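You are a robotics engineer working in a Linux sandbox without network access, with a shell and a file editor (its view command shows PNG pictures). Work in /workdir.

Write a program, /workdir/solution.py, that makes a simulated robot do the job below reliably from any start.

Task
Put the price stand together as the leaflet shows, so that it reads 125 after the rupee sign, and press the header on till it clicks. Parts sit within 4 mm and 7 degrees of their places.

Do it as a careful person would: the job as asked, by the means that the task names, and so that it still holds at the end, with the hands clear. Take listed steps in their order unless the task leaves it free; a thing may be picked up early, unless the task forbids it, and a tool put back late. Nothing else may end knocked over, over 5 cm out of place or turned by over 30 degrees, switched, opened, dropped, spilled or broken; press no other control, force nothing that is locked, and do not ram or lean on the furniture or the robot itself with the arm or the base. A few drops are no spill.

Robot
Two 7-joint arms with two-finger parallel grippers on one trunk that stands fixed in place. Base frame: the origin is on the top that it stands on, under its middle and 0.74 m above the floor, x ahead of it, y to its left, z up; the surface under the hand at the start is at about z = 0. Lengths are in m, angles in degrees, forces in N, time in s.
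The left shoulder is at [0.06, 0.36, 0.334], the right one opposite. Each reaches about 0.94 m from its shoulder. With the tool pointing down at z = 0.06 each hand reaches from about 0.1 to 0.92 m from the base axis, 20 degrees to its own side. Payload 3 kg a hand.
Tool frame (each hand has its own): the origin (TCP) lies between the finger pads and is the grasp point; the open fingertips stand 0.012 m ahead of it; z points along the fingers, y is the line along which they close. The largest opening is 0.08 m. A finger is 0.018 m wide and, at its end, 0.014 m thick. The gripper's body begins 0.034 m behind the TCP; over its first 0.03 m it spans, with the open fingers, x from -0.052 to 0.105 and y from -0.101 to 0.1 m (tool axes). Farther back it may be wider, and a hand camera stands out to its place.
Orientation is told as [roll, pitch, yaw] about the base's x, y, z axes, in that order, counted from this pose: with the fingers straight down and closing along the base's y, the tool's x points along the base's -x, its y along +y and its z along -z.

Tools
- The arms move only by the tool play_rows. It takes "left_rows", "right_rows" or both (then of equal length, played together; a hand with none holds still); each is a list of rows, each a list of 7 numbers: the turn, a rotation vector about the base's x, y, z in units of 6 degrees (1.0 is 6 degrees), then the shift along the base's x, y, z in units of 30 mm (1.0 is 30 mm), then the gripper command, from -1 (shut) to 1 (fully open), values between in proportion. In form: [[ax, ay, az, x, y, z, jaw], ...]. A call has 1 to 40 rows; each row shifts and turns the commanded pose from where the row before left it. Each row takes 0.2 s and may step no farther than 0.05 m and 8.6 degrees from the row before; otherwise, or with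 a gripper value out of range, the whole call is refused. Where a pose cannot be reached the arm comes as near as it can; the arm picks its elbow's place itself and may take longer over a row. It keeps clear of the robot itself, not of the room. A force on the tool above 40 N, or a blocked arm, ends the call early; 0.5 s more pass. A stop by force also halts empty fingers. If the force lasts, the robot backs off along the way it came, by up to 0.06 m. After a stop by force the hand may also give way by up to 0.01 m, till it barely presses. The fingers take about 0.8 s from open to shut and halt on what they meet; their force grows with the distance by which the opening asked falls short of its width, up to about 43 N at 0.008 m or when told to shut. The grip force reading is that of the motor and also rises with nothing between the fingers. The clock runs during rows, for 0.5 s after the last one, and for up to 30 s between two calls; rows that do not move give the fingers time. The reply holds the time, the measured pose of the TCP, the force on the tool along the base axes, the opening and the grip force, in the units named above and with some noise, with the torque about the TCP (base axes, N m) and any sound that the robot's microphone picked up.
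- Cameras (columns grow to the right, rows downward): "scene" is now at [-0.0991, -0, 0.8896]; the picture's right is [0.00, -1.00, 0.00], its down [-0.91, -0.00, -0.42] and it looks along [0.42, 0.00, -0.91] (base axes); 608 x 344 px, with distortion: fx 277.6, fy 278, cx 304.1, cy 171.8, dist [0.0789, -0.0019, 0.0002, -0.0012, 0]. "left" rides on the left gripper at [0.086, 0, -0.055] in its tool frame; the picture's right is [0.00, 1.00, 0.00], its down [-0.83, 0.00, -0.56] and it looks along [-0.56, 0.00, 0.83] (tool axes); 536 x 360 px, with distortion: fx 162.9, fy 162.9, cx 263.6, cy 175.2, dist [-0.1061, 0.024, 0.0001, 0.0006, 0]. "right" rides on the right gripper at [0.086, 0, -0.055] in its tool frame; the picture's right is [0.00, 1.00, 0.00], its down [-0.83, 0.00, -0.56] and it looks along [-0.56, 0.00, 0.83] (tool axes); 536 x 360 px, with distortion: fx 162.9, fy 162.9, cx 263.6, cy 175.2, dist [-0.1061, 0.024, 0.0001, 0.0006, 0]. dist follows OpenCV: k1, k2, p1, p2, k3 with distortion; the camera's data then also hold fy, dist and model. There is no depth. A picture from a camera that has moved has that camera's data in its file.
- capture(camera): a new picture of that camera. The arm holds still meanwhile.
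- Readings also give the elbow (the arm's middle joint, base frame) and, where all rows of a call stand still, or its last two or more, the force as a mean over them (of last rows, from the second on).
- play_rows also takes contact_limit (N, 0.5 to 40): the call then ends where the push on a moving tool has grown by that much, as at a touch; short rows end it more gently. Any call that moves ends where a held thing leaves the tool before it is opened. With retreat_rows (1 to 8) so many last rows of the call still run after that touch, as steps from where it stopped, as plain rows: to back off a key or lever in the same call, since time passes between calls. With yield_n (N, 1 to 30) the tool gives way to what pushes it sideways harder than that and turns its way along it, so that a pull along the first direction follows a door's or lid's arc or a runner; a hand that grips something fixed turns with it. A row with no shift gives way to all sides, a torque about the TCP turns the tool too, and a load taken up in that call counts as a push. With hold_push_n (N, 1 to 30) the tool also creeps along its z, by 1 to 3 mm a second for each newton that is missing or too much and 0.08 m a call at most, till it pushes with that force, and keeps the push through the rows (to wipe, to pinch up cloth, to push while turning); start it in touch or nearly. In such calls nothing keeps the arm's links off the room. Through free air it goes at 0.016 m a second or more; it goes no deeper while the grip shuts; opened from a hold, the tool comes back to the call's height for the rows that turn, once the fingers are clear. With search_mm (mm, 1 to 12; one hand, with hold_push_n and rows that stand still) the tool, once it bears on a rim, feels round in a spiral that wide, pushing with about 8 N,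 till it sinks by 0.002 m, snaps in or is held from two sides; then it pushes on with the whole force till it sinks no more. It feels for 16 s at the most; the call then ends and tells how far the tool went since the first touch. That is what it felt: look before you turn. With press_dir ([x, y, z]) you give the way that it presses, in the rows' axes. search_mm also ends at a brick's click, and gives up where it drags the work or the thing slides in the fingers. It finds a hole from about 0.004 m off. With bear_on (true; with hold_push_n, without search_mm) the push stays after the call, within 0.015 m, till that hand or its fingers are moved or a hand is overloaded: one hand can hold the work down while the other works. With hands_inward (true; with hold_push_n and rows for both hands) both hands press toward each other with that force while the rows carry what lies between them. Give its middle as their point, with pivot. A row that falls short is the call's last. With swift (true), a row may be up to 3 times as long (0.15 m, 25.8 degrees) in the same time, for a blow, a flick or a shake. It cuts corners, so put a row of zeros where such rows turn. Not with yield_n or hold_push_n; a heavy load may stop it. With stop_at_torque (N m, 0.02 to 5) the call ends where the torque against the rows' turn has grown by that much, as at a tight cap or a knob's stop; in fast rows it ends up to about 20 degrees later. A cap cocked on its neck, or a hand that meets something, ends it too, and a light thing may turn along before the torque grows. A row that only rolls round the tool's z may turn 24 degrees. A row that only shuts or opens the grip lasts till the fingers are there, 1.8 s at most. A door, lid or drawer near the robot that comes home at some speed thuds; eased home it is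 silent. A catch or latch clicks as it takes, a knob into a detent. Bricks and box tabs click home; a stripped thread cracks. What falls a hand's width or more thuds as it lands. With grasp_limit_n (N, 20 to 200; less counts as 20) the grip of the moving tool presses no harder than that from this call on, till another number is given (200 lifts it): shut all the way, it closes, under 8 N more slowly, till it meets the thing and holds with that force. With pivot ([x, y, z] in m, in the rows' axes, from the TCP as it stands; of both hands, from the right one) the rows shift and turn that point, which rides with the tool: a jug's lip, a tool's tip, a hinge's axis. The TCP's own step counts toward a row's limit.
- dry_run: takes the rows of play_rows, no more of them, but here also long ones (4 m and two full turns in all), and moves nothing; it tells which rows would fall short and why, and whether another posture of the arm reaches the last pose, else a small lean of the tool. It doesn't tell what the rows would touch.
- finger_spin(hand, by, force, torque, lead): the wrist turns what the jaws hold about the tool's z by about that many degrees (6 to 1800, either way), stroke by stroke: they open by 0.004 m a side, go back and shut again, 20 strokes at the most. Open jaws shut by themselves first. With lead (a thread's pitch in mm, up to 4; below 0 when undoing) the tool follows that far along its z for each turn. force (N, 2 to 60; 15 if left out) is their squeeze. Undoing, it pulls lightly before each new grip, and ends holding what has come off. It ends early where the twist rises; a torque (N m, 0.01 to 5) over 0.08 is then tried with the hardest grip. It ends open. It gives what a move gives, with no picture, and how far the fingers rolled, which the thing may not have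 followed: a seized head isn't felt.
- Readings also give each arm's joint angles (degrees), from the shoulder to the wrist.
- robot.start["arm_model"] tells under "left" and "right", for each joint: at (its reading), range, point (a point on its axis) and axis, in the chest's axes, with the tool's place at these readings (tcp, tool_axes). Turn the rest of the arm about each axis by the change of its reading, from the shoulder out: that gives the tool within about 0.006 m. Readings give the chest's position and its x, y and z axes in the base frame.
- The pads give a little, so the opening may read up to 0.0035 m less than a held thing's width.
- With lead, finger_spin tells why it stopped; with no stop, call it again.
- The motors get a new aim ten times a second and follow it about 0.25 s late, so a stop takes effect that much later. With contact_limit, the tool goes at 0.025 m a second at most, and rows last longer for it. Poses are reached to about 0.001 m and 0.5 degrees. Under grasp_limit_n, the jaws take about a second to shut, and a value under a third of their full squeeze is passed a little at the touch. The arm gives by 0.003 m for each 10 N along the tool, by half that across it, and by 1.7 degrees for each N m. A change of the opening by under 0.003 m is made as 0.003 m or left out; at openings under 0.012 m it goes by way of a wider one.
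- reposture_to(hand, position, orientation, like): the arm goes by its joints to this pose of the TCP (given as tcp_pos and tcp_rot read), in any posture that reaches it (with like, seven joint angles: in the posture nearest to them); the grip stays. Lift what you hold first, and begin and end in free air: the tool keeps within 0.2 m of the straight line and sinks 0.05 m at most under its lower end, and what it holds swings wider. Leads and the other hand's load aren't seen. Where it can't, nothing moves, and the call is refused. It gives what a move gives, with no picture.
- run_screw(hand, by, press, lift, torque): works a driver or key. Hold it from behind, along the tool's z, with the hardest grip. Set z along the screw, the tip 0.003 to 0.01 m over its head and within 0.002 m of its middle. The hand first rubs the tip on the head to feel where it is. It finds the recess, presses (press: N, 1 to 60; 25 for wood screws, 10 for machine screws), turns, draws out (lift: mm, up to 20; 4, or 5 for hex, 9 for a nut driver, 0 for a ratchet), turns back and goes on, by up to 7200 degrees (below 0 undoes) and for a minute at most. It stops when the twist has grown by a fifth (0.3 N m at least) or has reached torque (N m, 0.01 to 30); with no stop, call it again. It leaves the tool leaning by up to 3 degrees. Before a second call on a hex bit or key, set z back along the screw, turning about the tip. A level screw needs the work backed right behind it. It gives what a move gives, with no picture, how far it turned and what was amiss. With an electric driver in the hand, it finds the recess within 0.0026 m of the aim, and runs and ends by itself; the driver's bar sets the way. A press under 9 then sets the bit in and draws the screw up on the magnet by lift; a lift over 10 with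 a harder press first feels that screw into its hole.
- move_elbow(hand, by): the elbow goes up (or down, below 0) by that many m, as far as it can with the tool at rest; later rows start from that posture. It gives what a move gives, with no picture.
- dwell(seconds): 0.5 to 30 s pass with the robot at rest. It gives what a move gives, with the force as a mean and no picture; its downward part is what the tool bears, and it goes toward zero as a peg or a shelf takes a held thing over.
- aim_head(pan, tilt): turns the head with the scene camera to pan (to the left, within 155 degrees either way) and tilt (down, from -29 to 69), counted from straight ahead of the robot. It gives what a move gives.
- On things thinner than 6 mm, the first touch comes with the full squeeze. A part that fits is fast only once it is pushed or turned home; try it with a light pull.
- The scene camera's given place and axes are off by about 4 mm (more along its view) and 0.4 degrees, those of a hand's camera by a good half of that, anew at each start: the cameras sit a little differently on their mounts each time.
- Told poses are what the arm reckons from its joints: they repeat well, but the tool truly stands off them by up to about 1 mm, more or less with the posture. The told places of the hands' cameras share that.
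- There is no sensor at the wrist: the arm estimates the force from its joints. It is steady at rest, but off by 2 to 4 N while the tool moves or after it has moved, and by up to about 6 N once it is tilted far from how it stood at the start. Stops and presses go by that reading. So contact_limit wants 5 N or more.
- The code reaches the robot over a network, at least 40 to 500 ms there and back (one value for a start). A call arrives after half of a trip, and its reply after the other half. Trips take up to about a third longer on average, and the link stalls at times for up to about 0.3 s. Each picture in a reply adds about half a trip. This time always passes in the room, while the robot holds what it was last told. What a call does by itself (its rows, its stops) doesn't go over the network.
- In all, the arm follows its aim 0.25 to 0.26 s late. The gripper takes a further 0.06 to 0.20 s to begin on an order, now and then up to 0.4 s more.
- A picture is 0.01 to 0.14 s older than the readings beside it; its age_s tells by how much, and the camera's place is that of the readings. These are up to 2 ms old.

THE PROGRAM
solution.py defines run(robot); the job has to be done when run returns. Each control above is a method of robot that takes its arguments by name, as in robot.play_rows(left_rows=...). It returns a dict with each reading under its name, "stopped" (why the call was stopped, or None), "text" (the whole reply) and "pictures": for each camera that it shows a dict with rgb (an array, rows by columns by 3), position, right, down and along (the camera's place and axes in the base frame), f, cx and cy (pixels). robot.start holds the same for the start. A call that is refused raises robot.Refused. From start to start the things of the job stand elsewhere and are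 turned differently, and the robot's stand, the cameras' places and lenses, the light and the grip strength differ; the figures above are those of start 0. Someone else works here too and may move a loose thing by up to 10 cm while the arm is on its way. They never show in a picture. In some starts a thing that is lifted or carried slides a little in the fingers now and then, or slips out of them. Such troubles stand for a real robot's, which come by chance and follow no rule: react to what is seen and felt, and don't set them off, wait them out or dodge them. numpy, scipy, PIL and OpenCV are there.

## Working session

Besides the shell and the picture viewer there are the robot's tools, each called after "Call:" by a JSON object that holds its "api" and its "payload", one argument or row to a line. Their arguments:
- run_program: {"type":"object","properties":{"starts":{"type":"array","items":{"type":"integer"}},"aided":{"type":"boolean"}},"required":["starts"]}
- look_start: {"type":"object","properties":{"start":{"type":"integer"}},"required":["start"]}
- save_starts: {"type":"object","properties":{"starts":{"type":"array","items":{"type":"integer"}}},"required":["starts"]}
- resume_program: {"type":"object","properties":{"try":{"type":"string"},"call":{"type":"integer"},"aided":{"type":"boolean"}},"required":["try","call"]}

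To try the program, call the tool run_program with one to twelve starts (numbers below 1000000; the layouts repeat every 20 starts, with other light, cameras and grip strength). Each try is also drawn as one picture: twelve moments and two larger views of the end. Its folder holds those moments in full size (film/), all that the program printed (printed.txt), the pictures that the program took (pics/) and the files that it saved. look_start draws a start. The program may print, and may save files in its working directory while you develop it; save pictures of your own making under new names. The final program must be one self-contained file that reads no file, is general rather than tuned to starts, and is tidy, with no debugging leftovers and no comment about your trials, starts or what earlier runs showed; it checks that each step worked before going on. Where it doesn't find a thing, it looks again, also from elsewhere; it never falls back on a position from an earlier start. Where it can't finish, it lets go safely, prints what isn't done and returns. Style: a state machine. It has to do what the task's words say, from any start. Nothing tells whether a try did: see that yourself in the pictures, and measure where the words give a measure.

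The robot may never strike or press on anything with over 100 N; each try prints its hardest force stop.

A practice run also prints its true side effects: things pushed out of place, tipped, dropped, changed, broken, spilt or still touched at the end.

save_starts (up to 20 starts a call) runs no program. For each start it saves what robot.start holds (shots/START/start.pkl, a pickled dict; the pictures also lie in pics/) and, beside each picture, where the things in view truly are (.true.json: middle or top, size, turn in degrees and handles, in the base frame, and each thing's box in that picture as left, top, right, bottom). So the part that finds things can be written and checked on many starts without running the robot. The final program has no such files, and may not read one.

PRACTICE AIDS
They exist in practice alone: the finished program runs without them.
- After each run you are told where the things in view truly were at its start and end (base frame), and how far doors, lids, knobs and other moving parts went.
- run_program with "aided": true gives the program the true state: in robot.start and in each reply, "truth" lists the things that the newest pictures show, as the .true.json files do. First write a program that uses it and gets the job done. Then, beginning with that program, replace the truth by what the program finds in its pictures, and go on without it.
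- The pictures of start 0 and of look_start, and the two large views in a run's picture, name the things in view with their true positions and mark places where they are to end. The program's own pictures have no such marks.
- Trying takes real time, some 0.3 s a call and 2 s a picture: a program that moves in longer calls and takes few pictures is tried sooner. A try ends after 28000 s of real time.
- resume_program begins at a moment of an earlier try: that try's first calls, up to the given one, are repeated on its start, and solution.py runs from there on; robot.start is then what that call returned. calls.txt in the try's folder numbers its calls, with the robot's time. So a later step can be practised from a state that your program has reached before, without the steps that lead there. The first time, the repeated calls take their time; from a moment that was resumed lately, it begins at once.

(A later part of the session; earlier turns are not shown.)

```bash
cd /workdir; cat dev/p4_vision.py dev/p4b_search.py
```

```text
# ---------------------------------------------------------------- seeing

VIEW_SPREAD = spread(0.2, 0.2, 0.2, 0.04, 0.04, 0.04)     # of the told pose, between nearby views
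BLEED = 0.22        # pixels by which a bright thing seems to reach into a dark one
CLEAR_ROWS = 0.77   # below this share of a picture the gripper's body fills it


def ramp(values, low, high):
    return np.clip((values - low) / (high - low), 0, 1)


def balanced(rgb):
    """The picture in units of the bright, nearly grey table top."""
    image = cv2.GaussianBlur(rgb.astype(np.float32), (0, 0), 0.6) + 3
    pixels = image[:int(0.6 * len(image)):3, ::3].reshape(-1, 3)
    tint = np.log(pixels / pixels.mean(1, keepdims=True))
    grey = np.zeros(3)
    for width in (0.25, 0.15, 0.1):
        miss = norm(tint - grey, axis=1)
        plain = pixels[miss <= max(width, np.percentile(miss, 10))]
        white = np.median(plain[plain.sum(1) >= np.median(plain.sum(1))], axis=0)
        grey = np.log(white / white.mean())
    return image / white


class View:
    """A picture of a hand camera, with the pose that the hand had."""

    def __init__(self, arm, picture):
        self.arm, self.fingers = arm, make_fingers(arm.width)
        self.told_tool = camera_pose(picture) @ inv(arm.told_mount)
        self.error = np.zeros(6)
        self.mount_before = arm.mount_error, arm.mount_doubt
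        self.focal = np.array([picture["f"], picture.get("fy", picture["f"])])
        self.centre = np.array([picture["cx"], picture["cy"]])
        self.lens = picture.get("dist", np.zeros(5))
        self.image = balanced(picture["rgb"])
        red, green, blue = np.log(self.image).transpose(2, 0, 1)
        warm, reddish = ramp(red - blue, 0.18, 0.3), ramp(red - green, 0.35, 0.5)
        yellowish = ramp(green - blue, 0.42, 0.55) * (1 - reddish)
        self.masks = {"red": warm * reddish, "yellow": warm * yellowish,
                      "wood": warm * (1 - reddish) * (1 - yellowish),
                      "dark": ramp(-green, 0.3, 0.6) * ramp(blue - red, -0.12, 0.0),
                      "white": ramp(green, -1.0, -0.7) * (1 - warm)}

    def tool(self):
        return self.told_tool @ nudge(self.error)

    def camera(self):
        return self.tool() @ self.arm.told_mount @ nudge(self.arm.mount_error)

    def project(self, points):
        local = carry(inv(self.camera()), points)
        depth = np.maximum(local[..., 2], 1e-4)
        x, y = local[..., 0] / depth, local[..., 1] / depth
        square = np.minimum(x * x + y * y, 4.0)
        k1, k2, p1, p2, k3 = self.lens
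        swell = 1 + square * (k1 + square * (k2 + square * k3))
        return self.centre + self.focal * np.stack([x * swell + 2 * p1 * x * y + p2 * (square + 2 * x * x),
                                                    y * swell + 2 * p2 * x * y + p1 * (square + 2 * y * y)], -1)

    def shows(self, pixels):
        rows, columns = self.image.shape[:2]
        return ((pixels > 6) & (pixels < (columns - 7, CLEAR_ROWS * rows))).all(-1)

    def read(self, pixels, image=None, mode=cv2.INTER_LINEAR):
        """Values at a two-dimensional array of pixels."""
        return cv2.remap(self.image if image is None else image, pixels.astype(np.float32), None, mode,
                         borderMode=cv2.BORDER_REPLICATE)

    def solids(self, scene):
        return [(body.pose(self.tool()), body.boxes) for body in scene] + [(self.tool(), self.fingers.boxes)]

    def unhidden(self, points, scene):
        """Which of the points the camera has in plain view."""
        eye = self.camera()[:3, 3]
        rays = points.reshape(-1, 3) - eye
        short = (1 - cast(eye, rays, self.solids(scene))[0]) * norm(rays, axis=1)
        return self.shows(self.project(points)) & (short < 0.001).reshape(points.shape[:-1])


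class Outline:
    """Points on those edges of a body that a view should show, each with room to both sides."""

    def __init__(self, view, body, scene, room):
        self.view, self.body = view, body
        place, eye = body.pose(view.tool()), view.camera()[:3, 3]
        ends = corners(body.boxes)[:, EDGES].reshape(-1, 2, 3)
        length = np.minimum(norm(np.diff(view.project(carry(place, ends)), axis=1)[:, 0], axis=1), 300)
        count = np.where(length > 4, np.clip((length - 3) / 3, 1, 40), 0).astype(int)
        edge = np.repeat(np.arange(len(ends)), count)
        order = np.arange(len(edge)) - np.repeat(np.cumsum(count) - count, count)
        share = (1.5 + (order + 0.5) * (length - 3)[edge] / count[edge]) / length[edge]
        along = ends[edge, 1] - ends[edge, 0]
        points = carry(place, ends[edge, 0] + share[:, None] * along)
        to_corner = np.minimum(share, 1 - share) * norm(along, axis=1)
        keep = view.shows(view.project(points)) & (to_corner > body.rounding[edge // 12])
        edge, points, along = edge[keep], points[keep], along[keep] @ place[:3, :3].T

        pixels = view.project(points)
        slopes = np.stack([view.project(points + step) - pixels for step in 1e-5 * np.eye(3)], -1) / 1e-5
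        across = np.einsum("nij,nj->ni", slopes, along)[:, ::-1] * (-1, 1)
        across /= norm(across, axis=1)[:, None] + 1e-12
        gain = np.einsum("ni,nij->nj", across, slopes)
        one_pixel = gain / (gain ** 2).sum(1)[:, None].clip(1e-9)

        rays = points - eye + np.array([-0.03, 0.03, -room, room])[:, None, None] * one_pixel
        reach, box, normal = cast(eye, rays.reshape(-1, 3), view.solids(scene))
        beyond = (reach.reshape(4, -1)[:2] - 1) * norm(points - eye, axis=1)
        box, normal = box.reshape(4, -1), normal.reshape(4, -1, 3)
        names = [colour for thing in scene + [view.fingers] for colour in thing.colours] + ["table"]
        colour = np.array(names)[box]
        own = sum(len(thing.boxes) for thing in scene[:scene.index(body)]) + edge // 12
        on_edge = ((box[:2] == own) & (np.abs(beyond) < 0.0006)).any(0) & (beyond > -0.0006).all(0)
        bold = colour[0] != colour[1]
        folded = (normal[0] * normal[1]).sum(1) < 0.5
        alone = ((colour[:2] == colour[2:]) & (np.abs(normal[:2] - normal[2:]).sum(2) < 0.3)).all(0)
        keep = on_edge & (bold | folded) & alone & (colour != "robot").all(0)
        self.edge, self.across, self.gain, self.bold = edge[keep], across[keep], gain[keep], bold[keep]

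        outward = (CORNERS[EDGES].sum(1) - 1)[self.edge % 12]
        grazed = np.abs(self.gain @ place[:3, :3]) * outward / norm(self.gain, axis=1)[:, None]
        rim = np.abs(np.sign(self.gain @ place[:3, :3] * outward).sum(1)) == 2
        inset = (np.where(rim[:, None], grazed, outward * 0.5 ** 0.5) - outward) @ place[:3, :3].T
        self.points = points[keep] + body.rounding[self.edge // 12, None] * inset
        self.pixels = view.project(self.points)
        self.vague = np.where(rim & self.bold, 0.1 * MM, 0.25 * MM + 0.1 * body.rounding[self.edge // 12])

    def measure(self, reach):
        """How far across the nearest clear edge lies from each point, in pixels, and its contrast."""
        if not len(self.edge):
            return np.zeros(0), np.zeros(0)
        steps = np.arange(-reach - 0.75, reach + 0.8, 0.25)
        line = self.pixels[:, None] + steps[:, None] * self.across[:, None]
        side = (self.across[:, ::-1] * (-1, 1))[:, None]
        profile = sum(self.view.read(line + k * side, mode=cv2.INTER_CUBIC) for k in (-1, 0, 1)) / 3
        slope = norm(profile[:, 4:] - profile[:, :-4], axis=2)
        before, here, after, steps = slope[:, :-2], slope[:, 1:-1], slope[:, 2:], steps[3:-3]
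        merit = np.where((here >= before) & (here > after), here * np.exp(-(steps / reach) ** 2), 0)
        best = np.arange(len(merit)), merit.argmax(1)
        bend = np.minimum(before[best] - 2 * here[best] + after[best], -1e-6)
        offset = steps[best[1]] + np.clip(0.125 * (before[best] - after[best]) / bend, -0.25, 0.25)
        light = profile.mean(2)
        rise = ((light[:, 4:] - light[:, :-4]) / (light[:, 2:-2] + 0.05))[:, 1:-1][best]
        return offset + BLEED * self.bold * np.clip(2 * rise, -1, 1), np.where(merit[best] > 0, here[best], 0)


def response(points, gain, place):
    """How gain . point grows with a small shift and turn of the pose that carries the points."""
    return np.hstack([gain @ place[:3, :3], np.cross(points - place[:3, 3], gain) @ place[:3, :3]])


def fit(views, bodies, scene, reaches=(3, 2, 1.5)):
    """Move the bodies, the views and the camera's mount till the outlines lie on the pictured edges."""
    arm = views[0].arm
    free = views + bodies
    slot = {thing: slice(6 * k + 6, 6 * k + 12) for k, thing in enumerate(free)}
    apart = [norm(difference(view.told_tool, views[-1].told_tool) * (1, 1, 1, 0.1, 0.1, 0.1)) for view in views]
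    spreads = np.concatenate([np.ones(6)] + [VIEW_SPREAD * (0.6 + 8 * length) for length in apart]
                             + [body.play for body in bodies])
    prior = np.diag(spreads ** -2)
    mount_before, doubt_before = views[0].mount_before
    prior[:6, :6] = inv(doubt_before)

    for reach in reaches:
        slopes, misses, weights = [], [], []
        for view, body in itertools.product(views, bodies):
            outline = Outline(view, body, scene, min(reach, 2.5))
            points, gain = outline.points, outline.gain
            slope = np.zeros((len(points), len(prior)))
            slope[:, :6] = -response(points, gain, view.camera())
            if not body.held():
                slope[:, slot[view]] = -response(points, gain, view.tool())
            for link in body.chain():
                if link in slot:
                    slope[:, slot[link]] = response(points, gain, link.pose(view.tool()) @ link.pivot)
            miss, contrast = outline.measure(reach)
            shared = 0.12 ** 2 + (outline.vague * norm(gain, axis=1)) ** 2
            variance = 0.25 ** 2 + shared * np.bincount(outline.edge)[outline.edge]
            slopes.append(slope)
            misses.append(miss)
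            weights.append(ramp(contrast, 0.03, 0.1) / variance)
        slope, miss, weight = np.vstack(slopes), np.concatenate(misses), np.concatenate(weights)
        errors = np.concatenate([arm.mount_error - mount_before] + [thing.error for thing in free])
        change = np.zeros(len(prior))
        for tolerance in np.geomspace(reach, max(0.5, reach / 4), 6):
            trust = weight / (1 + ((slope @ change - miss) / tolerance) ** 2)
            stiffness = slope.T @ (slope * trust[:, None]) + prior
            change = np.linalg.solve(stiffness, slope.T @ (trust * miss) - prior @ errors)
        arm.mount_error = arm.mount_error + change[:6]
        for thing in free:
            thing.error = thing.error + change[slot[thing]]
    arm.mount_doubt = inv(stiffness)[:6, :6] + np.diag((0.04 * MOUNT_SPREAD) ** 2)


def trial(views, body, scene, seat, play, reaches):
    """Fit a body from this seat in its parent, changing nothing: its support, and where it came to lie."""
    with unchanged([body, views[0].arm] + views):
        body.put(body.parent, seat, play, body.pivot[:3, 3])
        fit(views, [body], scene, reaches)
        return support(views, body, scene), body.in_parent()


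def support(views, body, scene):
    """The share of a body's outline that lies on an edge in the pictures; the newest one must agree."""
    found = []
    for view in views:
        outline = Outline(view, body, scene, 1.5)
        miss, contrast = outline.measure(1.5)
        found.append(((np.abs(miss) < 0.8) & (contrast > 0.04))[outline.bold])
    return min(np.concatenate(found + [np.zeros(5)]).mean(), np.append(found[-1], np.ones(8)).mean() + 0.15)


def scan(view, body, scene, start, drops, rolls=(0.0,)):
    """How well the picture shows the body at each drop and roll from a pose in its parent, and those poses."""
    seats = [start @ body.pivot @ pose((0, 0, -drop), roll=roll) @ inv(body.pivot)
             for drop, roll in itertools.product(drops, rolls)]
    with unchanged([body]):
        body.seat, body.error = start, np.zeros(6)
        outline, place = Outline(view, body, scene, 1.0), body.pose(view.tool())
    if not len(outline.edge):
        return np.zeros(len(seats)), seats
    moves = place @ inv(start) @ np.array(seats) @ inv(place)
    pixels = view.project(outline.points @ moves[:, :3, :3].transpose(0, 2, 1) + moves[:, None, :3, 3])
    along = outline.across[:, ::-1] * (-1, 1)
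    step = sum(view.read(pixels + k * along + outline.across) - view.read(pixels + k * along - outline.across)
               for k in (-1, 0, 1)) / 3
    contrast = norm(step, axis=2) * view.shows(pixels)
    telling = np.minimum(np.abs(outline.gain @ place[:3, 2]) * MM, 0.4) / np.bincount(outline.edge)[outline.edge] ** 0.8
    return (contrast / (contrast + 0.05)) @ telling / telling.sum(), seats


def span(reach, step):
    return np.arange(-round(reach / step), round(reach / step) + 1) * step


# The strokes of each sign, in millimetres to the right of the tile's middle and above its underside.
SIGNS = {
    "rupee": [[(-11, 45), (12, 45)], [(-11, 36), (12, 36)],
              [(-4, 45), (2, 43), (3, 36), (1, 30), (-4, 27), (-9, 26), (5, 12)]],
    "1": [[(-7, 37), (2, 46), (2, 12)]],
    "2": [[(-10, 37), (-7, 43), (0, 46), (7, 43), (10, 37), (7, 30), (-9, 12), (11, 12)]],
    "3": [[(-9, 41), (-5, 45), (0, 46), (6, 44), (9, 38), (6, 32), (-2, 30), (6, 28), (10, 21), (7, 14),
           (0, 12), (-7, 14), (-11, 19)]],
    "5": [[(10, 45), (-7, 45), (-8, 31), (-2, 34), (5, 32), (9, 27), (9, 19), (5, 13), (-1, 11), (-7, 14),
           (-10, 19)]],
    "7": [[(-11, 45), (10, 45), (-3, 12)]],
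}


def read_sign(views, tile, scene):
    """How well the tile's front matches each of SIGNS, from -1 to 1, in the view that shows it best."""
    right, up = np.meshgrid(np.arange(-15, 16), np.arange(12, 50))
    face = np.stack([np.full(right.shape, -2.5), -right, up], -1) * MM
    best, scores = 0.0, np.zeros(len(SIGNS))
    for view in views:
        points = carry(tile.pose(view.tool()), face)
        seen, pixels = view.unhidden(points, scene), view.project(points)
        stretch = np.linalg.svd([pixels[19, 16] - pixels[19, 15], pixels[20, 15] - pixels[19, 15]])[1]
        if seen.mean() < 0.7 or stretch[1] * seen.mean() ** 3 <= best:
            continue
        best = stretch[1] * seen.mean() ** 3
        light = view.read(pixels, mode=cv2.INTER_CUBIC).mean(2)
        ink = (1 - light / cv2.blur(cv2.dilate(light, np.ones((5, 15))), (9, 9)))[seen]
        for k, strokes in enumerate(SIGNS.values()):
            drawn = np.zeros((46, 39), np.float32)
            cv2.polylines(drawn, [np.add(line, (19, -8)).astype(np.int32) for line in strokes], False, 1, 3)
            drawn = cv2.GaussianBlur(drawn, (0, 0), 1.5)
            scores[k] = max(np.corrcoef(drawn[row:row + 38, column:column + 31][seen], ink)[0, 1]
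                            for row in range(1, 8) for column in range(2, 7))
    return np.nan_to_num(scores)


CELL = 0.003
TABLE = np.stack(np.meshgrid(np.arange(-0.05, 0.7, CELL), np.arange(-0.65, 0.75, CELL), [0.0],
                             indexing="ij"), -1)[:, :, 0]


def map_from_above(views, height, value, held):
    """The mean of value(masks) over the views, on a level grid; 0 where none sees it."""
    total, count = 0, 0
    for view in views:
        points = TABLE + (0, 0, height)
        seen = np.repeat(np.repeat(view.unhidden(points[::3, ::3], held), 3, 0), 3, 1)
        seen = seen[:TABLE.shape[0], :TABLE.shape[1]]
        total = total + seen * view.read(view.project(points), value(view.masks))
        count = count + seen
    return (total / np.maximum(count, 1)).astype(np.float32)


def likely_places(views, body, headings, held):
    """Poses on the table where the colour has the body's size and shape, the best first."""
    colour, size = body.colours[0], body.boxes[:, :2, 1].max(0)
    height = body.boxes[:2, 2, 1].mean() if colour == "wood" else body.boxes[0, 2, 1]
    inside = map_from_above(views, height, lambda m: 2 * m[colour] + m["red"] + m["yellow"] - 1, held)
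    around = map_from_above(views, height, lambda m: 2 * m[colour] - 1, held)
    steps = np.arange(-60, 61) * CELL
    grid = np.stack(np.meshgrid(steps, steps, indexing="ij"), -1)
    scores = []
    for angle in headings:
        outside = (np.abs(grid @ pose(yaw=angle)[:2, :2]) - size).max(-1)
        core, band = (outside < 0) & (outside > -0.025), (outside > 0) & (outside < 0.02)
        scores.append(sum(cv2.filter2D(image, -1, (sign * part / part.sum()).astype(np.float32)) / 2
                          for image, part, sign in ((inside, core, 1), (around, band, -1))))
    best, angle = np.max(scores, 0), np.argmax(scores, 0)
    places = []
    while len(places) < 3 and best.max() > 0.3:
        cell = np.unravel_index(best.argmax(), best.shape)
        places.append(pose(TABLE[cell], headings[angle[cell]]))
        best[norm(TABLE - TABLE[cell], axis=-1) < 0.06] = 0
    return places


# ---------------------------------------------------------------- searching for a fallen part

def fresh_edges(view, scene):
    """Per pixel, the edges that no known thing explains, as a vector of twice their angle."""
    right, down = (cv2.Sobel(view.image, -1, *axis, scale=1 / 8) for axis in ((1, 0), (0, 1)))
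    doubled = np.stack([(right ** 2 - down ** 2).sum(2), 2 * (right * down).sum(2)], -1)
    doubled = cv2.GaussianBlur(doubled, (0, 0), 0.8)
    doubled /= norm(doubled, axis=2, keepdims=True) + 0.04 ** 2
    for body in scene:
        outline = Outline(view, body, scene, 0.5)
        dashes = outline.pixels[:, None] + outline.across[:, None, ::-1] * [(-4, 4), (4, -4)]
        cv2.polylines(doubled, list(np.round(dashes).astype(np.int32)), False, (0, 0), 5)
    doubled[int(CLEAR_ROWS * len(doubled)):] = doubled[:4] = doubled[:, :4] = doubled[:, -4:] = 0
    return doubled


def hull_corners(body, places):
    return np.einsum("nij,bkj->nbki", places[:, :3, :3], corners(body.hull)) + places[:, None, None, :3, 3]


def likeness(views, edges, body, places):
    """How well the body's hull at each of many poses matches the edges and the colours in the views."""
    points, total, weight = hull_corners(body, places), 0, 0
    for view, field in zip(views, edges):
        eye = np.einsum("nji,nj->ni", places[:, :3, :3], view.camera()[:3, 3] - places[:, :3, 3])[:, None]
        beyond = (eye > body.hull[:, :, 1]) * 1 - (eye < body.hull[:, :, 0])
        facing = (beyond[:, :, None] * (CORNERS[EDGES].sum(1) - 1) > 0).any(-1)
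        pixels = view.project(points).astype(np.float32)
        start, along = pixels[:, :, EDGES[:, 0]], pixels[:, :, EDGES[:, 1]] - pixels[:, :, EDGES[:, 0]]
        line = start[..., None, :] + along[..., None, :] * np.linspace(0.1, 0.9, 5, dtype=np.float32)[:, None]
        seen = view.read(line.reshape(len(places), -1, 2), field).reshape(line.shape)
        x, y, length = along[..., :1], along[..., 1:], norm(along, axis=-1) + 1e-3
        merit = ((seen[..., 0] * (y * y - x * x) - seen[..., 1] * 2 * x * y) / length[..., None] ** 2).clip(-0.2, 0.8)
        merit = merit.mean(-1)
        inner = 0.7 * line[..., 2, :] + 0.3 * pixels.mean(2, keepdims=True)
        for box, colour in zip(range(len(body.hull)), (body.colours[0], body.colours[-1])):
            if colour in view.masks:
                merit[:, box] += 0.4 * view.read(inner[:, box], view.masks[colour])
        total = total + (merit * facing * length ** 0.7).sum((1, 2))
        weight = weight + (facing * length ** 0.7).sum((1, 2))
    return total / weight


def best_unlike(body, places, scores, count, apart):
    """The indices of the best poses whose hulls differ by this much."""
    shapes = np.sort(hull_corners(body, places), axis=2).reshape(len(places), -1)
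    left, chosen = np.argsort(-scores)[:20 * count], []
    while len(left) and len(chosen) < count:
        chosen.append(left[0])
        left = left[np.abs(shapes[left] - shapes[left[0]]).max(1) > apart]
    return chosen


def resting_places(views, body, scene, near):
    """Poses in which a part may have come to rest after a fall from this one: random guesses, bettered in rounds."""
    random, count = np.random.default_rng(len(views)), 80000
    middle, sharp = np.array([0, 0, body.height / 2]), [fresh_edges(view, scene) for view in views]

    def lowest(places):
        return hull_corners(body, places)[..., 2].min((1, 2))

    def rate(places):
        batches = np.array_split(places, len(places) // 4000 + 1)
        afloat = np.maximum(0, np.abs(lowest(places) - 0.02) - 0.022)
        return np.concatenate([likeness(views, edges, body, batch) for batch in batches]) - 20 * afloat

    upright = random.random(count) < 0.25
    yaw = np.where(upright, heading(near) + random.normal(0, 15, count), random.uniform(0, 360, count))
    tilt = np.where(upright, 0, random.choice((-90, 90), count)) + random.normal(0, 18, count)
    places = np.tile(np.eye(4), (count, 1, 1))
    places[:, :3, :3] = Rotation.from_euler("ZYX", np.c_[yaw, tilt, random.normal(0, 8, count)], True).as_matrix()
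    places[:, :3, 3] = near[:3, 3] - places[:, :3, :3] @ middle
    places[:, :2, 3] += random.normal(0, 1, (count, 2)) * np.where(upright, 0.02, 0.07)[:, None]
    places[:, 2, 3] += random.choice((0, 0, 0.018, 0.018, 0.039), count) - lowest(places)
    for blur, keep, rounds in ((4.0, 2000, 12), (2.5, 400, 30), (1.2, 80, 60)):
        edges = [(1 + 0.6 * blur) * cv2.GaussianBlur(field, (0, 0), blur) for field in sharp]
        scores = rate(places)
        chosen = best_unlike(body, places, scores, keep, 0.005)
        places, scores = places[chosen], scores[chosen]
        for _ in range(rounds):
            steps = random.normal(0, blur, (len(places), 6)) * random.uniform(0, 1.5, (len(places), 1))
            others = places.copy()
            others[:, :3, :3] = Rotation.from_rotvec(1.5 * DEG * steps[:, 3:]).as_matrix() @ places[:, :3, :3]
            others[:, :3, 3] += (places - others)[:, :3, :3] @ middle + MM * steps[:, :3]
            other_scores = rate(others)
            places[other_scores > scores] = others[other_scores > scores]
            scores = np.maximum(scores, other_scores)
    chosen = best_unlike(body, places, scores, 8, 0.005)
    return places[chosen], scores[chosen]
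```

```bash
cd /workdir; sed -n 1,340p dev/p5_job.py
```

```text
# ---------------------------------------------------------------- the job

ORDER = ["stem", "frame", "rupee", "1", "2", "5", "header"]
LOOK_OUTS = [[(0.30, 0.02, 0), (0.32, 0.13, 45), (0.30, 0.03, 90), (0.30, 0.11, 150)],   # x, y across, yaw
             [(0.40, 0.25, 90), (0.28, 0.18, 60), (0.24, -0.02, 60)],
             [(0.38, 0.0, 0), (0.38, 0.05, 130), (0.34, 0.24, 120)]]
# Aims that are tried in turn at a rim: along the fingers' closing line, which is seen best, and across it.
AIMS = [(0.0, 0.0)] + sorted(itertools.product(span(1.2 * MM, 0.6 * MM), span(2.1 * MM, 0.7 * MM)),
                             key=lambda aim: np.hypot(1.6 * aim[0], aim[1]))
SHIFTS = [pose(yaw=angle)[:3, 0] * length for length in (0.016, 0.029, 0.042, 0.06, 0.08, 0.10)
          for angle in range(0, 360, 30)]
MOST_SHIFT = 0.043      # how far a holder may be slid in all
NO_WAY = 6.0            # the cost of a step for which there is no grip


class Kind:
    """How a thing may be gripped; for a part also where it goes, how deep it enters and how hard it is pushed."""

    def __init__(self, thickness, grip_height, offsets, turns, carrier=None, seat=(0, 0, 0), depth=0.0, pushes=()):
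        self.thickness, self.grip_height, self.offsets, self.turns = thickness, grip_height, offsets, turns
        self.carrier, self.seat, self.depth, self.pushes = carrier, pose(seat), depth, pushes

    def place(self):
        return self.carrier.pose() @ self.seat


TILE_GRIP = 0.005, 0.066, (0, 0.008, -0.008), (0,)
FOOT_GRIP = 0.0336, 0.038, (0,), (0, 90)


class Plan:
    """A grip in the part's own axes, with the part counted as turned so much at its holder and in its seat."""

    def __init__(self, grip, turn_from, turn_to, cost):
        self.grip, self.turn_from, self.turn_to, self.cost = grip, pose(yaw=turn_from), pose(yaw=turn_to), cost


class Job:
    def __init__(self, robot):
        self.robot = robot
        self.arm, self.idle = Arm(robot, "left"), Arm(robot, "right")
        self.roots = self.foot, self.board, self.rack = make_foot(), make_board(), make_rack()
        self.parts = {part.name: part for part in (make_stem(), make_frame(), make_header())}
        for name, part in self.parts.items():
            part.put(self.board, pose(BOARD_SEATS[name]), ON_RIB if name == "header" else IN_HOLDER)
        self.tiles = [make_tile("tile") for _ in RACK_SEATS]
        for tile, seat in zip(self.tiles, RACK_SEATS):
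            tile.put(self.rack, pose(seat), IN_HOLDER)
        stem, frame, header = self.parts.values()
        self.bodies = [*self.roots, stem, frame, header, *self.tiles]
        self.kinds = {
            "stem": Kind(0.020, 0.073, (0,), (0, 90, 180, 270), self.foot, (0, 0, 0.0142), 0.0318, (20, 30)),
            "frame": Kind(0.014, 0.068, (0, 0.0482, -0.0482), (0,), stem, (0, 0, 0.0648), 0.0202, (20, 30)),
            "header": Kind(0.004, 0.050, (0, 0.02, -0.02, 0.04, -0.04), (0, 180), frame, (0, 0, 0.078), 0.020,
                           (25, 32, 39))}
        for name, across in POCKETS.items():
            self.kinds[name] = Kind(*TILE_GRIP, frame, (0, across, 0.028), 0.050, (9, 14))
        self.todo = list(ORDER)
        self.views = []
        self.plan = self.origin = self.gripped = self.arranged_for = None
        self.pressed_home = False
        self.counts = {}
        self.slid = {root: np.zeros(3) for root in self.roots}
        self.stuck_arms = set()

    @property
    def part(self):
        return self.parts[self.todo[0]]

    @property
    def kind(self):
        return self.kinds[self.todo[0]]

    def count(self, what, most):
        """Count a repeat within the present step, and give up after too many."""
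        key = len(self.todo), what
        self.counts[key] = self.counts.get(key, 0) + 1
        if self.counts[key] > most:
            raise Trouble(f"{what} did not succeed")
        return self.counts[key]

    def scene(self):
        return [body for body in self.bodies if body.known()]

    def family(self, root):
        return [body for body in self.scene() if root in body.chain()]

    def load(self):
        return [body for body in self.scene() if body.held()]

    def tiles_read(self):
        return all(name in self.parts for name in POCKETS)

    def source(self):
        """The thing on the table that is needed next, besides the foot."""
        return self.part.chain()[-1] if self.tiles_read() else self.rack

    def over_seat(self, height, aside=0.0, across=0.0):
        """The hand's pose that has the held part this high over its seat."""
        return self.kind.place() @ self.plan.turn_to @ pose((aside, across, height)) @ inv(self.part.in_parent())

    def height_over_seat(self):
        return (inv(self.kind.place()) @ self.part.pose())[2, 3]

    # ---- room for the hand

    def room(self, tool, opening=None, skip=()):
        """The gap between the hand at this pose, with what it holds, and everything else."""
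        fingers = make_fingers(self.arm.width if opening is None else opening)
        movers = [(HAND, tool), (fingers, tool)] + [(body, body.pose(tool)) for body in self.load()]
        others = [(body, body.pose()) for body in self.scene() if not body.held() and body not in skip]
        return min(gap(*mover, *other) for mover in movers for other in others + [(MAST, np.eye(4))])

    def base_room(self, tool):
        """How far the gripper's body stays from the axes of both arms' bases."""
        rim = carry(tool, [(x, y, z) for x in (-0.035, 0.035) for y in (-0.1, -0.05, 0, 0.05, 0.1)
                           for z in (-0.04, -0.1)] + [(0.105, 0, -0.06)])
        return min(norm(rim[:, :2] - arm.shoulder[:2], axis=1).min() for arm in (self.arm, self.idle))

    def clear_of(self, tool):
        """The same pose, raised till the hand has room."""
        while self.room(tool) < 0.007 and tool[2, 3] < TRAVEL:
            tool = shifted(tool, (0, 0, 0.005))
        return tool

    def gate(self, tool):
        """The pose at travel height from which the hand comes down to this one, clear of the shoulders."""
        tool = raised(tool, TRAVEL)
        while self.base_room(tool) < 0.14:
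            tool = shifted(tool, (0.01, 0, 0))
        return tool

    def rise(self):
        if self.arm.pose[2, 3] < TRAVEL - 0.01:
            clear = self.clear_of(shifted(self.arm.pose, (0, 0, 0.025)))
            self.arm.go(clear, self.gate(clear))

    def home_in(self, goal, tip, within):
        """Small steps land at random: repeat them till a point of the tool is truly over its place."""
        for step in range(12):
            miss = difference(self.arm.pose @ pose(tip), goal @ pose(tip))
            if norm(miss[:2]) < within and abs(miss[2]) < 2.5 * MM and norm(miss[3:]) < (0.35 + 0.02 * step) * DEG:
                break
            within *= 1.06
            share = 1.0 if norm(miss[:2]) > 1.2 * MM else 0.75
            turn = miss[3:] * (norm(miss[3:]) > 0.25 * DEG)
            change = np.r_[share * miss[:2], miss[2] + 1.5 * MM * (step % 2), turn]
            if not self.arm.move(advanced(self.arm.pose @ pose(tip), change) @ inv(pose(tip)), step=0.003,
                                 contact_limit=6):
                return False
        return True

    # ---- looking

    def snap(self):
        return View(self.arm, self.robot.capture(camera=self.arm.side)["pictures"][self.arm.side])

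    def look(self, *places):
        """Take a picture from each of these poses, or from where the hand is."""
        for place in places or [None]:
            if place is not None:
                self.arm.go(place)
            self.views.append(self.snap())
            if self.load():
                self.follow_slide()

    def note_grip(self):
        """See how the part lies in the fingers while it still stands in its holder."""
        part = self.part
        self.views, part.play = [self.snap()], JUST_GRIPPED
        fit(self.views, [part], self.scene(), (6, 4, 2.5, 1.5))
        self.gripped = part.in_parent()
        part.put(self.arm, self.gripped, IN_FINGERS, part.pivot[:3, 3])

    def follow_slide(self):
        """See whether the held part has sunk between the pads; if so, the older views no longer hold."""
        part, view, scene = self.part, self.views[-1], self.scene()
        off_centre = abs(part.pivot[1, 3]) > 0.012
        rolls = span(20, 1.0) if off_centre else (0.0,)
        scores, seats = scan(view, part, scene, self.gripped, np.arange(-2, 34, 0.5) * MM, rolls)
        moves = np.array([norm(difference(part.in_parent(), seat) * (1, 1, 1, 0.05, 0.05, 0.05)) for seat in seats])
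        if scores.max() > scores[moves <= max(moves.min(), 1.5 * MM)].max() + 0.06:
            seat = seats[scores.argmax()]
            part.put(self.arm, seat, SLID_IN_FINGERS if off_centre else IN_FINGERS, inv(seat)[:3, 3])
            self.views = [view]

    def locate(self, root):
        """Find a thing on the table in the present views: where it was, or else anywhere."""
        scene = [body for body in self.bodies if body.known() or root in body.chain()]

        def attempt(place, reaches=(6, 4, 2.5, 1.5)):
            return trial(self.views, root, scene, place, ON_TABLE, reaches)

        quality, place = attempt(root.pose(), (2.5, 1.5)) if root.known() else (0, None)
        if quality < 0.88 and root.known():
            quality, place = max((quality, place), attempt(root.pose()), key=lambda result: result[0])
        if quality < 0.75:
            middle = heading(root.pose()) if root.known() else (-7 if root is self.foot else 0)
            others = [body.pose()[:3, 3] for body in self.roots if body is not root and body.known()]
            places = likely_places(self.views, root, middle + np.arange(-45, 46, 3), self.load())
            trials = [attempt(place) for place in places
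                      if all(norm(place[:3, 3] - other) > 0.06 for other in others)]
            quality, place = max(trials + [(quality, place)], key=lambda result: result[0])
        if quality >= 0.7:
            root.put(None, pose((*place[:2, 3], 0), heading(place)), ON_TABLE)
        return quality >= 0.7

    def track(self, *roots):
        """Bring these things, with all that they carry, and the held part up to date."""
        if not all(self.locate(root) for root in roots):
            return False
        fit(self.views, sum((self.family(root) for root in roots), self.load()), self.scene())
        return True

    def still_there(self, root):
        """Track a thing. False if it is not found, or if it has been moved."""
        before = root.pose()
        return self.track(root) and distance(before, root.pose()) < 0.01

    def face_view(self, tiles):
        """A pose that the arm can reach from which the fronts of all these tiles show well."""
        faces = np.array([tile.pose() @ pose((0, 0, 0.03)) for tile in tiles])
        middle = pose(faces[:, :3, 3].mean(0), heading(faces[0]))
        choices = []
        for yaw, back, side, height in itertools.product(range(-90, 91, 30), (0.0, 0.03, 0.06, 0.09, 0.12),
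                                                         (0.0, 0.05, 0.1), (0.1, 0.13, 0.16, 0.2)):
            tool = middle @ hand_pose((-back, -np.sign(yaw) * side, height), yaw)
            camera = tool @ self.arm.told_mount
            rays = faces[:, :3, 3] - camera[:3, 3]
            local = rays @ camera[:3, :3]
            framed = (np.abs(local[:, 0]) < 1.3 * local[:, 2]) & (np.abs(local[:, 1] / local[:, 2] + 0.33) < 0.57)
            if framed.all() and self.arm.strain(tool) < 1 and self.base_room(tool) > 0.1:
                choices.append((-((rays @ middle[:3, 0]) / norm(rays, axis=1) ** 2).min(), tool))
        roomy = (tool for _, tool in sorted(choices, key=lambda choice: choice[0]) if self.room(tool) > 0.02)
        return next((tool for tool in itertools.islice(roomy, 12) if self.arm.can_follow(self.gate(tool), tool)), None)

    def signs_on(self, tiles):
        """Look at these tiles from the front: their scores for each sign, or None if they cannot be seen."""
        tool = self.face_view(tiles)
        if tool is None:
            return None
        self.views = []
        self.look(self.gate(tool), tool)
        found = self.track(tiles[0].chain()[-1])
        scores = np.array([read_sign(self.views, tile, self.scene()) for tile in tiles])
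        self.rise()
        return scores * found

    # ---- planning

    def plans(self, arm, thing, kind, seating=True, most_strain=1.02):
        """The grips with which an arm might take a thing, and seat it too, the easiest first."""
        found, opening = [], kind.thickness + 0.02
        for turn, yaw, offset, lean in itertools.product(
                (0, 90) if 90 in kind.turns else (0,), (90, -90), kind.offsets, range(-32, 33, 8)):
            grip = hand_pose((0, offset, kind.grip_height), yaw, lean)
            pick = thing.pose() @ pose(yaw=turn) @ grip
            if arm.strain(pick) > most_strain or self.base_room(pick) < 0.065:
                continue
            for turn_to in kind.turns if seating else (0,):
                place = kind.place() @ pose(yaw=turn_to) @ grip if seating else pick
                swing = abs(arm.wrist_turn(pick) - arm.wrist_turn(place))
                strain = max(arm.strain(tool) for tool in (pick, self.gate(pick), self.gate(place), place))
                cramp = max(0.0, 0.115 - min(self.base_room(pick), self.base_room(place)))
                cost = (abs(lean) / 16 + abs(offset) / (max(kind.offsets) or 1) + swing / 150
                        + 6 * max(0.0, strain - 0.85) + 60 * cramp)
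                if strain <= most_strain and swing <= 165:
                    found.append((Plan(grip, turn, turn_to, cost), pick, place))
        return (plan for plan, pick, place in sorted(found, key=lambda entry: entry[0].cost)
                if gap(HAND, plan.grip, thing, np.eye(4)) > 0.002 and self.room(pick, opening, [thing]) > 0.004
                and self.room(place, opening, [thing]) > 0.0005)

    def least_cost(self, arm, name, **limits):
        best = next(self.plans(arm, self.parts[name], self.kinds[name], **limits), None)
        return min(best.cost, NO_WAY - 1) if best else NO_WAY

    def first_in_reach(self, thing, kind, shift=None):
        """The easiest grip that the arm can follow to the part's seat, or through a shift over the table."""
        for plan in itertools.islice(self.plans(self.arm, thing, kind, shift is None), 14):
            pick = thing.pose() @ plan.turn_from @ plan.grip
            above = shifted(pick, (0, 0, 0.045))
            margin = [shifted(pick, (-0.003, side, -0.002)) for side in (-0.003, 0.003)]
            if shift is None:
                place = kind.place() @ plan.turn_to @ plan.grip
                onward = [above, self.gate(above), self.gate(place), shifted(place, (0, 0, 0.06)), place]
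            else:
                onward = [shifted(pick, shift), shifted(above, shift)]
                if self.room(onward[0], kind.thickness + 0.02, self.family(thing.chain()[-1])) < 0.004:
                    continue
            if self.arm.can_follow(self.gate(above), above, *margin, *onward):
                return plan
        return None

    def outlook(self, names):
        """The cost of each of these steps in turn for the better arm, with some reach to spare."""
        costs = []
        with unchanged(self.bodies):
            for name in names:
                part, kind = self.parts[name], self.kinds[name]
                if part.known():
                    costs.append(min(self.least_cost(arm, name, most_strain=0.98) for arm in (self.arm, self.idle)))
                part.put(kind.carrier, kind.seat, IN_SOCKET)
        return np.array(costs)

    def rated_shifts(self, root, names):
        """The ways to move a thing over the table, each with the costs of these steps afterwards, the best first."""
        others = [(body, body.pose()) for body in self.roots if body is not root and body.known()]
        others += [(MAST, np.eye(4))] + [(ARM_BASE, pose(arm.shoulder * (1, 1, 0))) for arm in (self.arm, self.idle)]
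        deepest = max(root.pose()[0, 3], self.rack.pose()[0, 3] + 0.05)       # the leaflet stands behind
        rated = []
        for shift in SHIFTS:
            place, far = shifted(root.pose(), shift), norm(self.slid[root] + shift) > MOST_SHIFT
            allowed = place[0, 3] <= deepest if root is self.foot else not far
            if allowed and all(gap(root, shifted(root.pose(), share * shift), *other)
                               >= min(0.008, gap(root, root.pose(), *other)) for other in others for share in (0.5, 1)):
                with unchanged([root]):
                    root.put(None, place, ON_TABLE)
                    costs = self.outlook(names)
                rated.append((costs.sum() + 20 * norm(shift) + far, costs, shift))
        return [entry[1:] for entry in sorted(rated, key=lambda entry: entry[0])]

    # ---- gripping and pushing

    def take_hold(self, thing, kind, plan):
        """Come down on a thing, looking on the way, and grip it. False if it was not there to be gripped."""
        root = thing.chain()[-1]

        def above(height, aside=0.0):
            return thing.pose() @ plan.turn_from @ pose((aside, 0, height)) @ plan.grip

        self.arm.set_opening(0.06)
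        self.views = []
        self.look(self.gate(above(0.045)))
        if not self.still_there(root):
            return False
        aside = 0.03 * max((1, -1), key=lambda sign: self.base_room(above(0.06, 0.03 * sign)))
        self.look(self.clear_of(above(0.06, aside)), self.clear_of(above(0.035)))
        if not self.still_there(root) or support(self.views[-2:], thing, self.scene()) < 0.4:
            return False
        self.arm.grip(kind.thickness + 0.02)
```

```bash
cd /workdir; sed -n 340,660p dev/p5_job.py
```

```text
        self.arm.grip(kind.thickness + 0.02)
        if not (self.arm.move(above(0), step=0.005, contact_limit=8) and self.home_in(above(0), (0, 0, 0), 0.6 * MM)):
            self.arm.go(above(0.04))
            return False
        self.arm.grip(0)
        if abs(self.arm.width - kind.thickness) > 0.003:
            self.let_go(kind)
            return False
        return True

    def let_go(self, kind):
        self.arm.laden = False
        self.arm.grip(kind.thickness + 0.016)
        self.arm.go(shifted(self.arm.pose, (0, 0, 0.04)), step=0.01)

    def shift_thing(self, root, shift):
        """Carry the bare foot by its socket, or drag a holder by a part that stands in it. False if out of reach."""
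        handles = [root] if root is self.foot else [part for part in self.family(root) if part is not root]
        lift = np.array([0, 0, 0.012 if root is self.foot else 0.0])
        for handle in sorted(handles, key=lambda part: abs(np.cross(difference(root.pose(), part.pose())[:3], shift)[2])):
            kind = Kind(*FOOT_GRIP) if handle is root else self.kinds.get(handle.name, Kind(*TILE_GRIP))
            plan = self.first_in_reach(handle, kind, shift)
            if plan:
                if self.take_hold(handle, kind, plan):
                    start = self.arm.pose
                    if self.arm.move(shifted(start, lift), step=0.002):
                        self.arm.move(shifted(self.arm.pose, shift), step=0.002, contact_limit=15)
                        self.arm.move(shifted(self.arm.pose, -1.1 * lift), step=0.002)
                    moved = difference(start, self.arm.pose)[:3] * (1, 1, 0)
                    root.put(None, shifted(root.pose(), moved), ON_TABLE)
                    self.slid[root] = self.slid[root] + moved
                    self.stuck_arms.clear()
                    self.let_go(kind)
                return True
        return False

    def push_down(self, stages, force):
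        """Along the seat's axis, by stages of (length, step), till the force has grown by so much."""
        down, rows = -self.kind.place()[:3, 2], []
        for length, step in stages:
            count = max(1, int(np.ceil(length / step)))
            rows += [self.arm.row(np.r_[down * max(length, 0) / count, 0, 0, 0])] * count
        self.arm.play(rows, contact_limit=force)

    def draw_out(self):
        """Lift the held part along the seat's axis till it is well over the rim."""
        length = self.kind.depth + 0.02 - self.height_over_seat()
        self.arm.go(shifted(self.arm.pose, length * self.kind.place()[:3, 2]), step=0.005)

    # ---- the states; each returns the next

    def begin(self):
        self.arm.draw_in()
        self.idle.park()
        self.arm.unpark()
        return self.survey

    def swap_arms(self):
        self.count("changing hands", 6)
        self.rise()
        self.arm.park()
        self.arm, self.idle = self.idle, self.arm
        self.arm.unpark()
        return self.survey

    def survey(self):
        """Find the foot and the holder that is needed next, from further look-outs if need be."""
        self.count("looking round", 14)
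        self.rise()
        needed = [self.foot] + ([] if self.load() else [self.source()])
        if not self.load():
            self.arm.set_opening(0.08)
        self.views = []
        across = -self.arm.sign
        for look_outs in LOOK_OUTS:
            self.look(*[hand_pose((x, 0.03 + across * y, TRAVEL + 0.02), across * yaw) for x, y, yaw in look_outs])
            if self.track(*needed):
                for root in self.roots:
                    if not root.known():
                        self.locate(root)
                return self.carry if self.load() else self.choose
        if self.load():
            raise Trouble("the foot was not found")
        return self.swap_arms

    def read_tiles(self):
        """Tell the tiles in the holder apart."""
        self.count("reading the tiles", 4)
        scores = self.signs_on(self.tiles)
        if scores is None:
            return self.swap_arms
        names = {list(SIGNS)[sign]: self.tiles[row] for row, sign in zip(*linear_sum_assignment(-scores))
                 if scores[row, sign] > 0.6}
        if any(name not in names for name in POCKETS):
            return self.survey
        for name, tile in names.items():
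            tile.name = name
        self.parts.update(names)
        return self.choose

    def arrange(self):
        """Move the bare foot if some part could not be brought to it where it stands."""
        blocked = (self.outlook(ORDER) == NO_WAY).sum() if self.todo == ORDER else 0
        if blocked and self.count("placing the foot", 12) < 7:
            shifts = [shift for costs, shift in self.rated_shifts(self.foot, ORDER)
                      if (costs == NO_WAY).sum() < blocked]
            if shifts:
                return self.survey if any(self.shift_thing(self.foot, shift) for shift in shifts[:3]) else self.swap_arms
        self.arranged_for = self.foot.pose()
        return self.choose

    def choose(self):
        """Settle on an arm and a grip for the next part."""
        if not self.tiles_read():
            return self.read_tiles
        if self.arranged_for is None or distance(self.arranged_for, self.foot.pose()) > 0.01:
            return self.arrange
        if not self.source().known():
            return self.swap_arms
        self.count("planning", 20)
        self.rise()
        own, other = (NO_WAY if arm in self.stuck_arms else self.least_cost(arm, self.todo[0])
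                      for arm in (self.arm, self.idle))
        if other < NO_WAY and (own == NO_WAY or other + 1.2 < own):
            return self.swap_arms
        self.plan = self.first_in_reach(self.part, self.kind) if own < NO_WAY else None
        if self.plan:
            return self.pick
        self.stuck_arms.add(self.arm)
        return self.swap_arms if other < NO_WAY else self.make_room

    def make_room(self):
        """Slide the holder a little, to where an arm can take the next part."""
        self.count("making room", 6)
        holder, name = self.source(), self.todo[0]
        for_other_arm = []
        for _, shift in self.rated_shifts(holder, [name])[:12]:
            with unchanged([holder]):
                holder.put(None, shifted(holder.pose(), 0.85 * shift), ON_TABLE)
                helps = self.first_in_reach(self.part, self.kind) is not None
                if self.least_cost(self.idle, name) < NO_WAY:
                    for_other_arm.append(shift)
            if helps and self.shift_thing(holder, shift):
                return self.survey
        if not for_other_arm:
            raise Trouble("no arm can reach the next part")
        return self.survey if self.idle.parked and self.shift_thing(holder, for_other_arm[0]) else self.swap_arms

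    def pick(self):
        """Grip the part, in its holder or, to press it again, in its seat."""
        self.count("picking up", 8)
        part, plan = self.part, self.plan
        if not self.take_hold(part, self.kind, plan):
            return self.survey
        self.origin = part.parent, part.seat, part.play, plan.turn_from
        off = difference(plan.grip, inv(part.pose() @ plan.turn_from) @ self.arm.pose) * (0, 1, 1, 1, 0, 0)
        grip = advanced(plan.grip, off)
        self.gripped, seated = inv(grip), part.parent is self.kind.carrier
        part.put(self.arm, self.gripped, IN_FINGERS, grip[:3, 3])
        self.arm.laden, self.pressed_home = True, False
        if seated:
            return self.press
        self.note_grip()
        self.arm.go(shifted(self.arm.pose, (0, 0, 0.025)), step=0.005)
        return self.carry

    def carry(self):
        self.rise()
        seated = self.over_seat(0)
        if distance(self.arranged_for, self.foot.pose()) > 0.01 and not self.arm.can_follow(self.gate(seated), seated):
            return self.put_back
        self.arm.go(self.gate(seated), step=0.025)
        self.views = []
        self.look()
        return self.align if self.still_there(self.foot) else self.survey

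    def align(self):
        """Look at the part and its seat together: from both sides, then from just over the rim."""
        self.count("lining up", 2 * len(AIMS))
        mouth = self.kind.depth
        for height, aside in ((0.03, 0.03), (0.022, -0.03)):
            self.look(self.clear_of(self.over_seat(mouth + height, aside)))
            if not self.still_there(self.foot):
                return self.survey
        self.arm.go(self.clear_of(self.over_seat(mouth + 0.022)))
        free = self.arm.move(self.over_seat(mouth + 0.007), step=0.004, contact_limit=6)
        self.look()
        if not self.still_there(self.foot):
            return self.survey
        if free and len(self.views) >= 3:
            return self.insert
        self.draw_out()
        return self.align

    def insert(self):
        """Feed the part in gently. If it lands on the rim, look again and try the next aim."""
        mouth, attempt = self.kind.depth, self.count("fitting the part", len(AIMS))
        goal = self.over_seat(mouth + 0.003, *AIMS[attempt - 1])
        self.arm.sounds.clear()
        if self.home_in(goal, self.part.in_parent()[:3, 3], 0.25 * MM):
            self.push_down([(0.008, 0.001), (mouth - 0.008, 0.003), (0.009, 0.001)], 6)
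        if self.todo[0] == "stem" and abs(self.height_over_seat() - mouth) < 0.004:
            self.arm.play([self.arm.row(np.zeros(6))] * 3, hold_push_n=10, search_mm=3, press_dir=[0, 0, -1])
        if self.height_over_seat() > 2.5 * MM:
            self.views = []
            self.look()
        if self.height_over_seat() < mouth - 0.005:
            return self.press
        self.draw_out()
        return self.align

    def press(self):
        """Push the part home: the header till it clicks, the others till they stand on the floor of their seats."""
        clips = self.todo[0] == "header"

        def home():
            if clips:
                return any("snap" in sound or "click" in sound for sound in self.arm.sounds)
            return self.height_over_seat() < 2.5 * MM

        for k, force in enumerate(self.kind.pushes):
            if not home() or (k == 0 and self.part not in self.tiles):
                self.push_down([(max(self.height_over_seat(), 0) + 0.004 + 0.0005 * force, 0.001)], force)
        self.pressed_home = home() or (clips and self.height_over_seat() < 1.0 * MM)
        if self.pressed_home:
            return self.release
        self.draw_out()
        self.views = []
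        return self.align

    def release(self):
        self.let_go(self.kind)
        return self.check

    def check(self):
        """See that the part sits in its place."""
        part, kind = self.part, self.kind
        part.put(kind.carrier, kind.seat, IN_POCKET if part in self.tiles else IN_SOCKET)
        self.arm.set_opening(0.07)
        start, front = self.arm.pose, kind.place()[:3, 0]
        self.views = []
        self.look(*[self.clear_of(shifted(start, aside * front)) for aside in (0.035, -0.04)])
        if not self.track(self.foot):
            self.look(self.gate(start))
            if not self.track(self.foot):
                raise Trouble("the stand is no longer in view")
        rises = np.arange(-2, kind.depth / MM + 5, 0.5) * MM
        scores = sum(scan(view, part, self.scene(), kind.seat, -rises)[0] for view in self.views) / len(self.views)
        rise = rises[np.argmax(scores + 0.08 * (rises < 1.5 * MM))]
        part.put(kind.carrier, kind.seat @ pose((0, 0, rise * (rise > 2.5 * MM))), part.play)
        self.track(self.foot)
        if support(self.views, part, self.scene()) < 0.5:
            part.put(*self.origin[:3])
            return self.survey
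        if rise > 2.5 * MM or not self.pressed_home:
            self.plan.turn_from = self.plan.turn_to
            return self.pick
        self.todo.pop(0)
        self.stuck_arms.clear()
        return self.choose if self.todo else self.finish

    def lost(self):
        """The part has left the fingers: it may have sunk into its seat, or back into its holder."""
        self.count("holding on to the part", 4)
        over_seat = norm((inv(self.kind.place()) @ self.part.pose())[:2, 3]) < 0.004
        self.part.put(*self.origin[:3])
        self.let_go(self.kind)
        return self.check if over_seat else self.survey

    def back_off(self):
        self.count("getting clear", 3)
        self.arm.move(shifted(self.arm.pose, (0, 0, 0.03)), step=0.01)
        return self.survey

    def put_back(self):
        """Stand the held part back in its holder."""
        holder, seat, play, turn = self.origin
        tools = [holder.pose() @ seat @ turn @ pose((*aim, 0)) @ inv(self.part.in_parent()) for aim in AIMS[:9]]
        self.rise()
        self.arm.go(self.gate(tools[0]))
        for tool in tools:
            self.arm.go(shifted(tool, (0, 0, 0.03)))
            self.arm.move(shifted(tool, (0, 0, -0.003)), step=0.003, contact_limit=6)
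            if self.arm.pose[2, 3] < tool[2, 3] + 0.003:
                break
        self.part.put(holder, seat, play)
        self.let_go(self.kind)
        return self.survey

    def give_up(self):
        if self.load():
            self.put_back()
        self.rise()

    def finish(self):
        """Read the stand from the front, and leave it with the hands clear."""
        self.rise()
        scores = self.signs_on([self.parts[name] for name in POCKETS])
        if scores is not None:
            print("The stand reads:", " ".join(list(SIGNS)[row.argmax()] if row.max() > 0.5 else "?" for row in scores))


def run(robot):
    job = Job(robot)
    state, failed = job.begin, False
    while state:
        try:
            state = state()
        except (Slipped, Bumped, Trouble, robot.Refused) as trouble:
            if failed or not job.todo:
                return
            if isinstance(trouble, Slipped):
                state = job.lost
            elif isinstance(trouble, Bumped):
                state = job.back_off
            else:
                print(f"Not done: {', '.join(job.todo)} ({trouble})")
                state, failed = job.give_up, True
```

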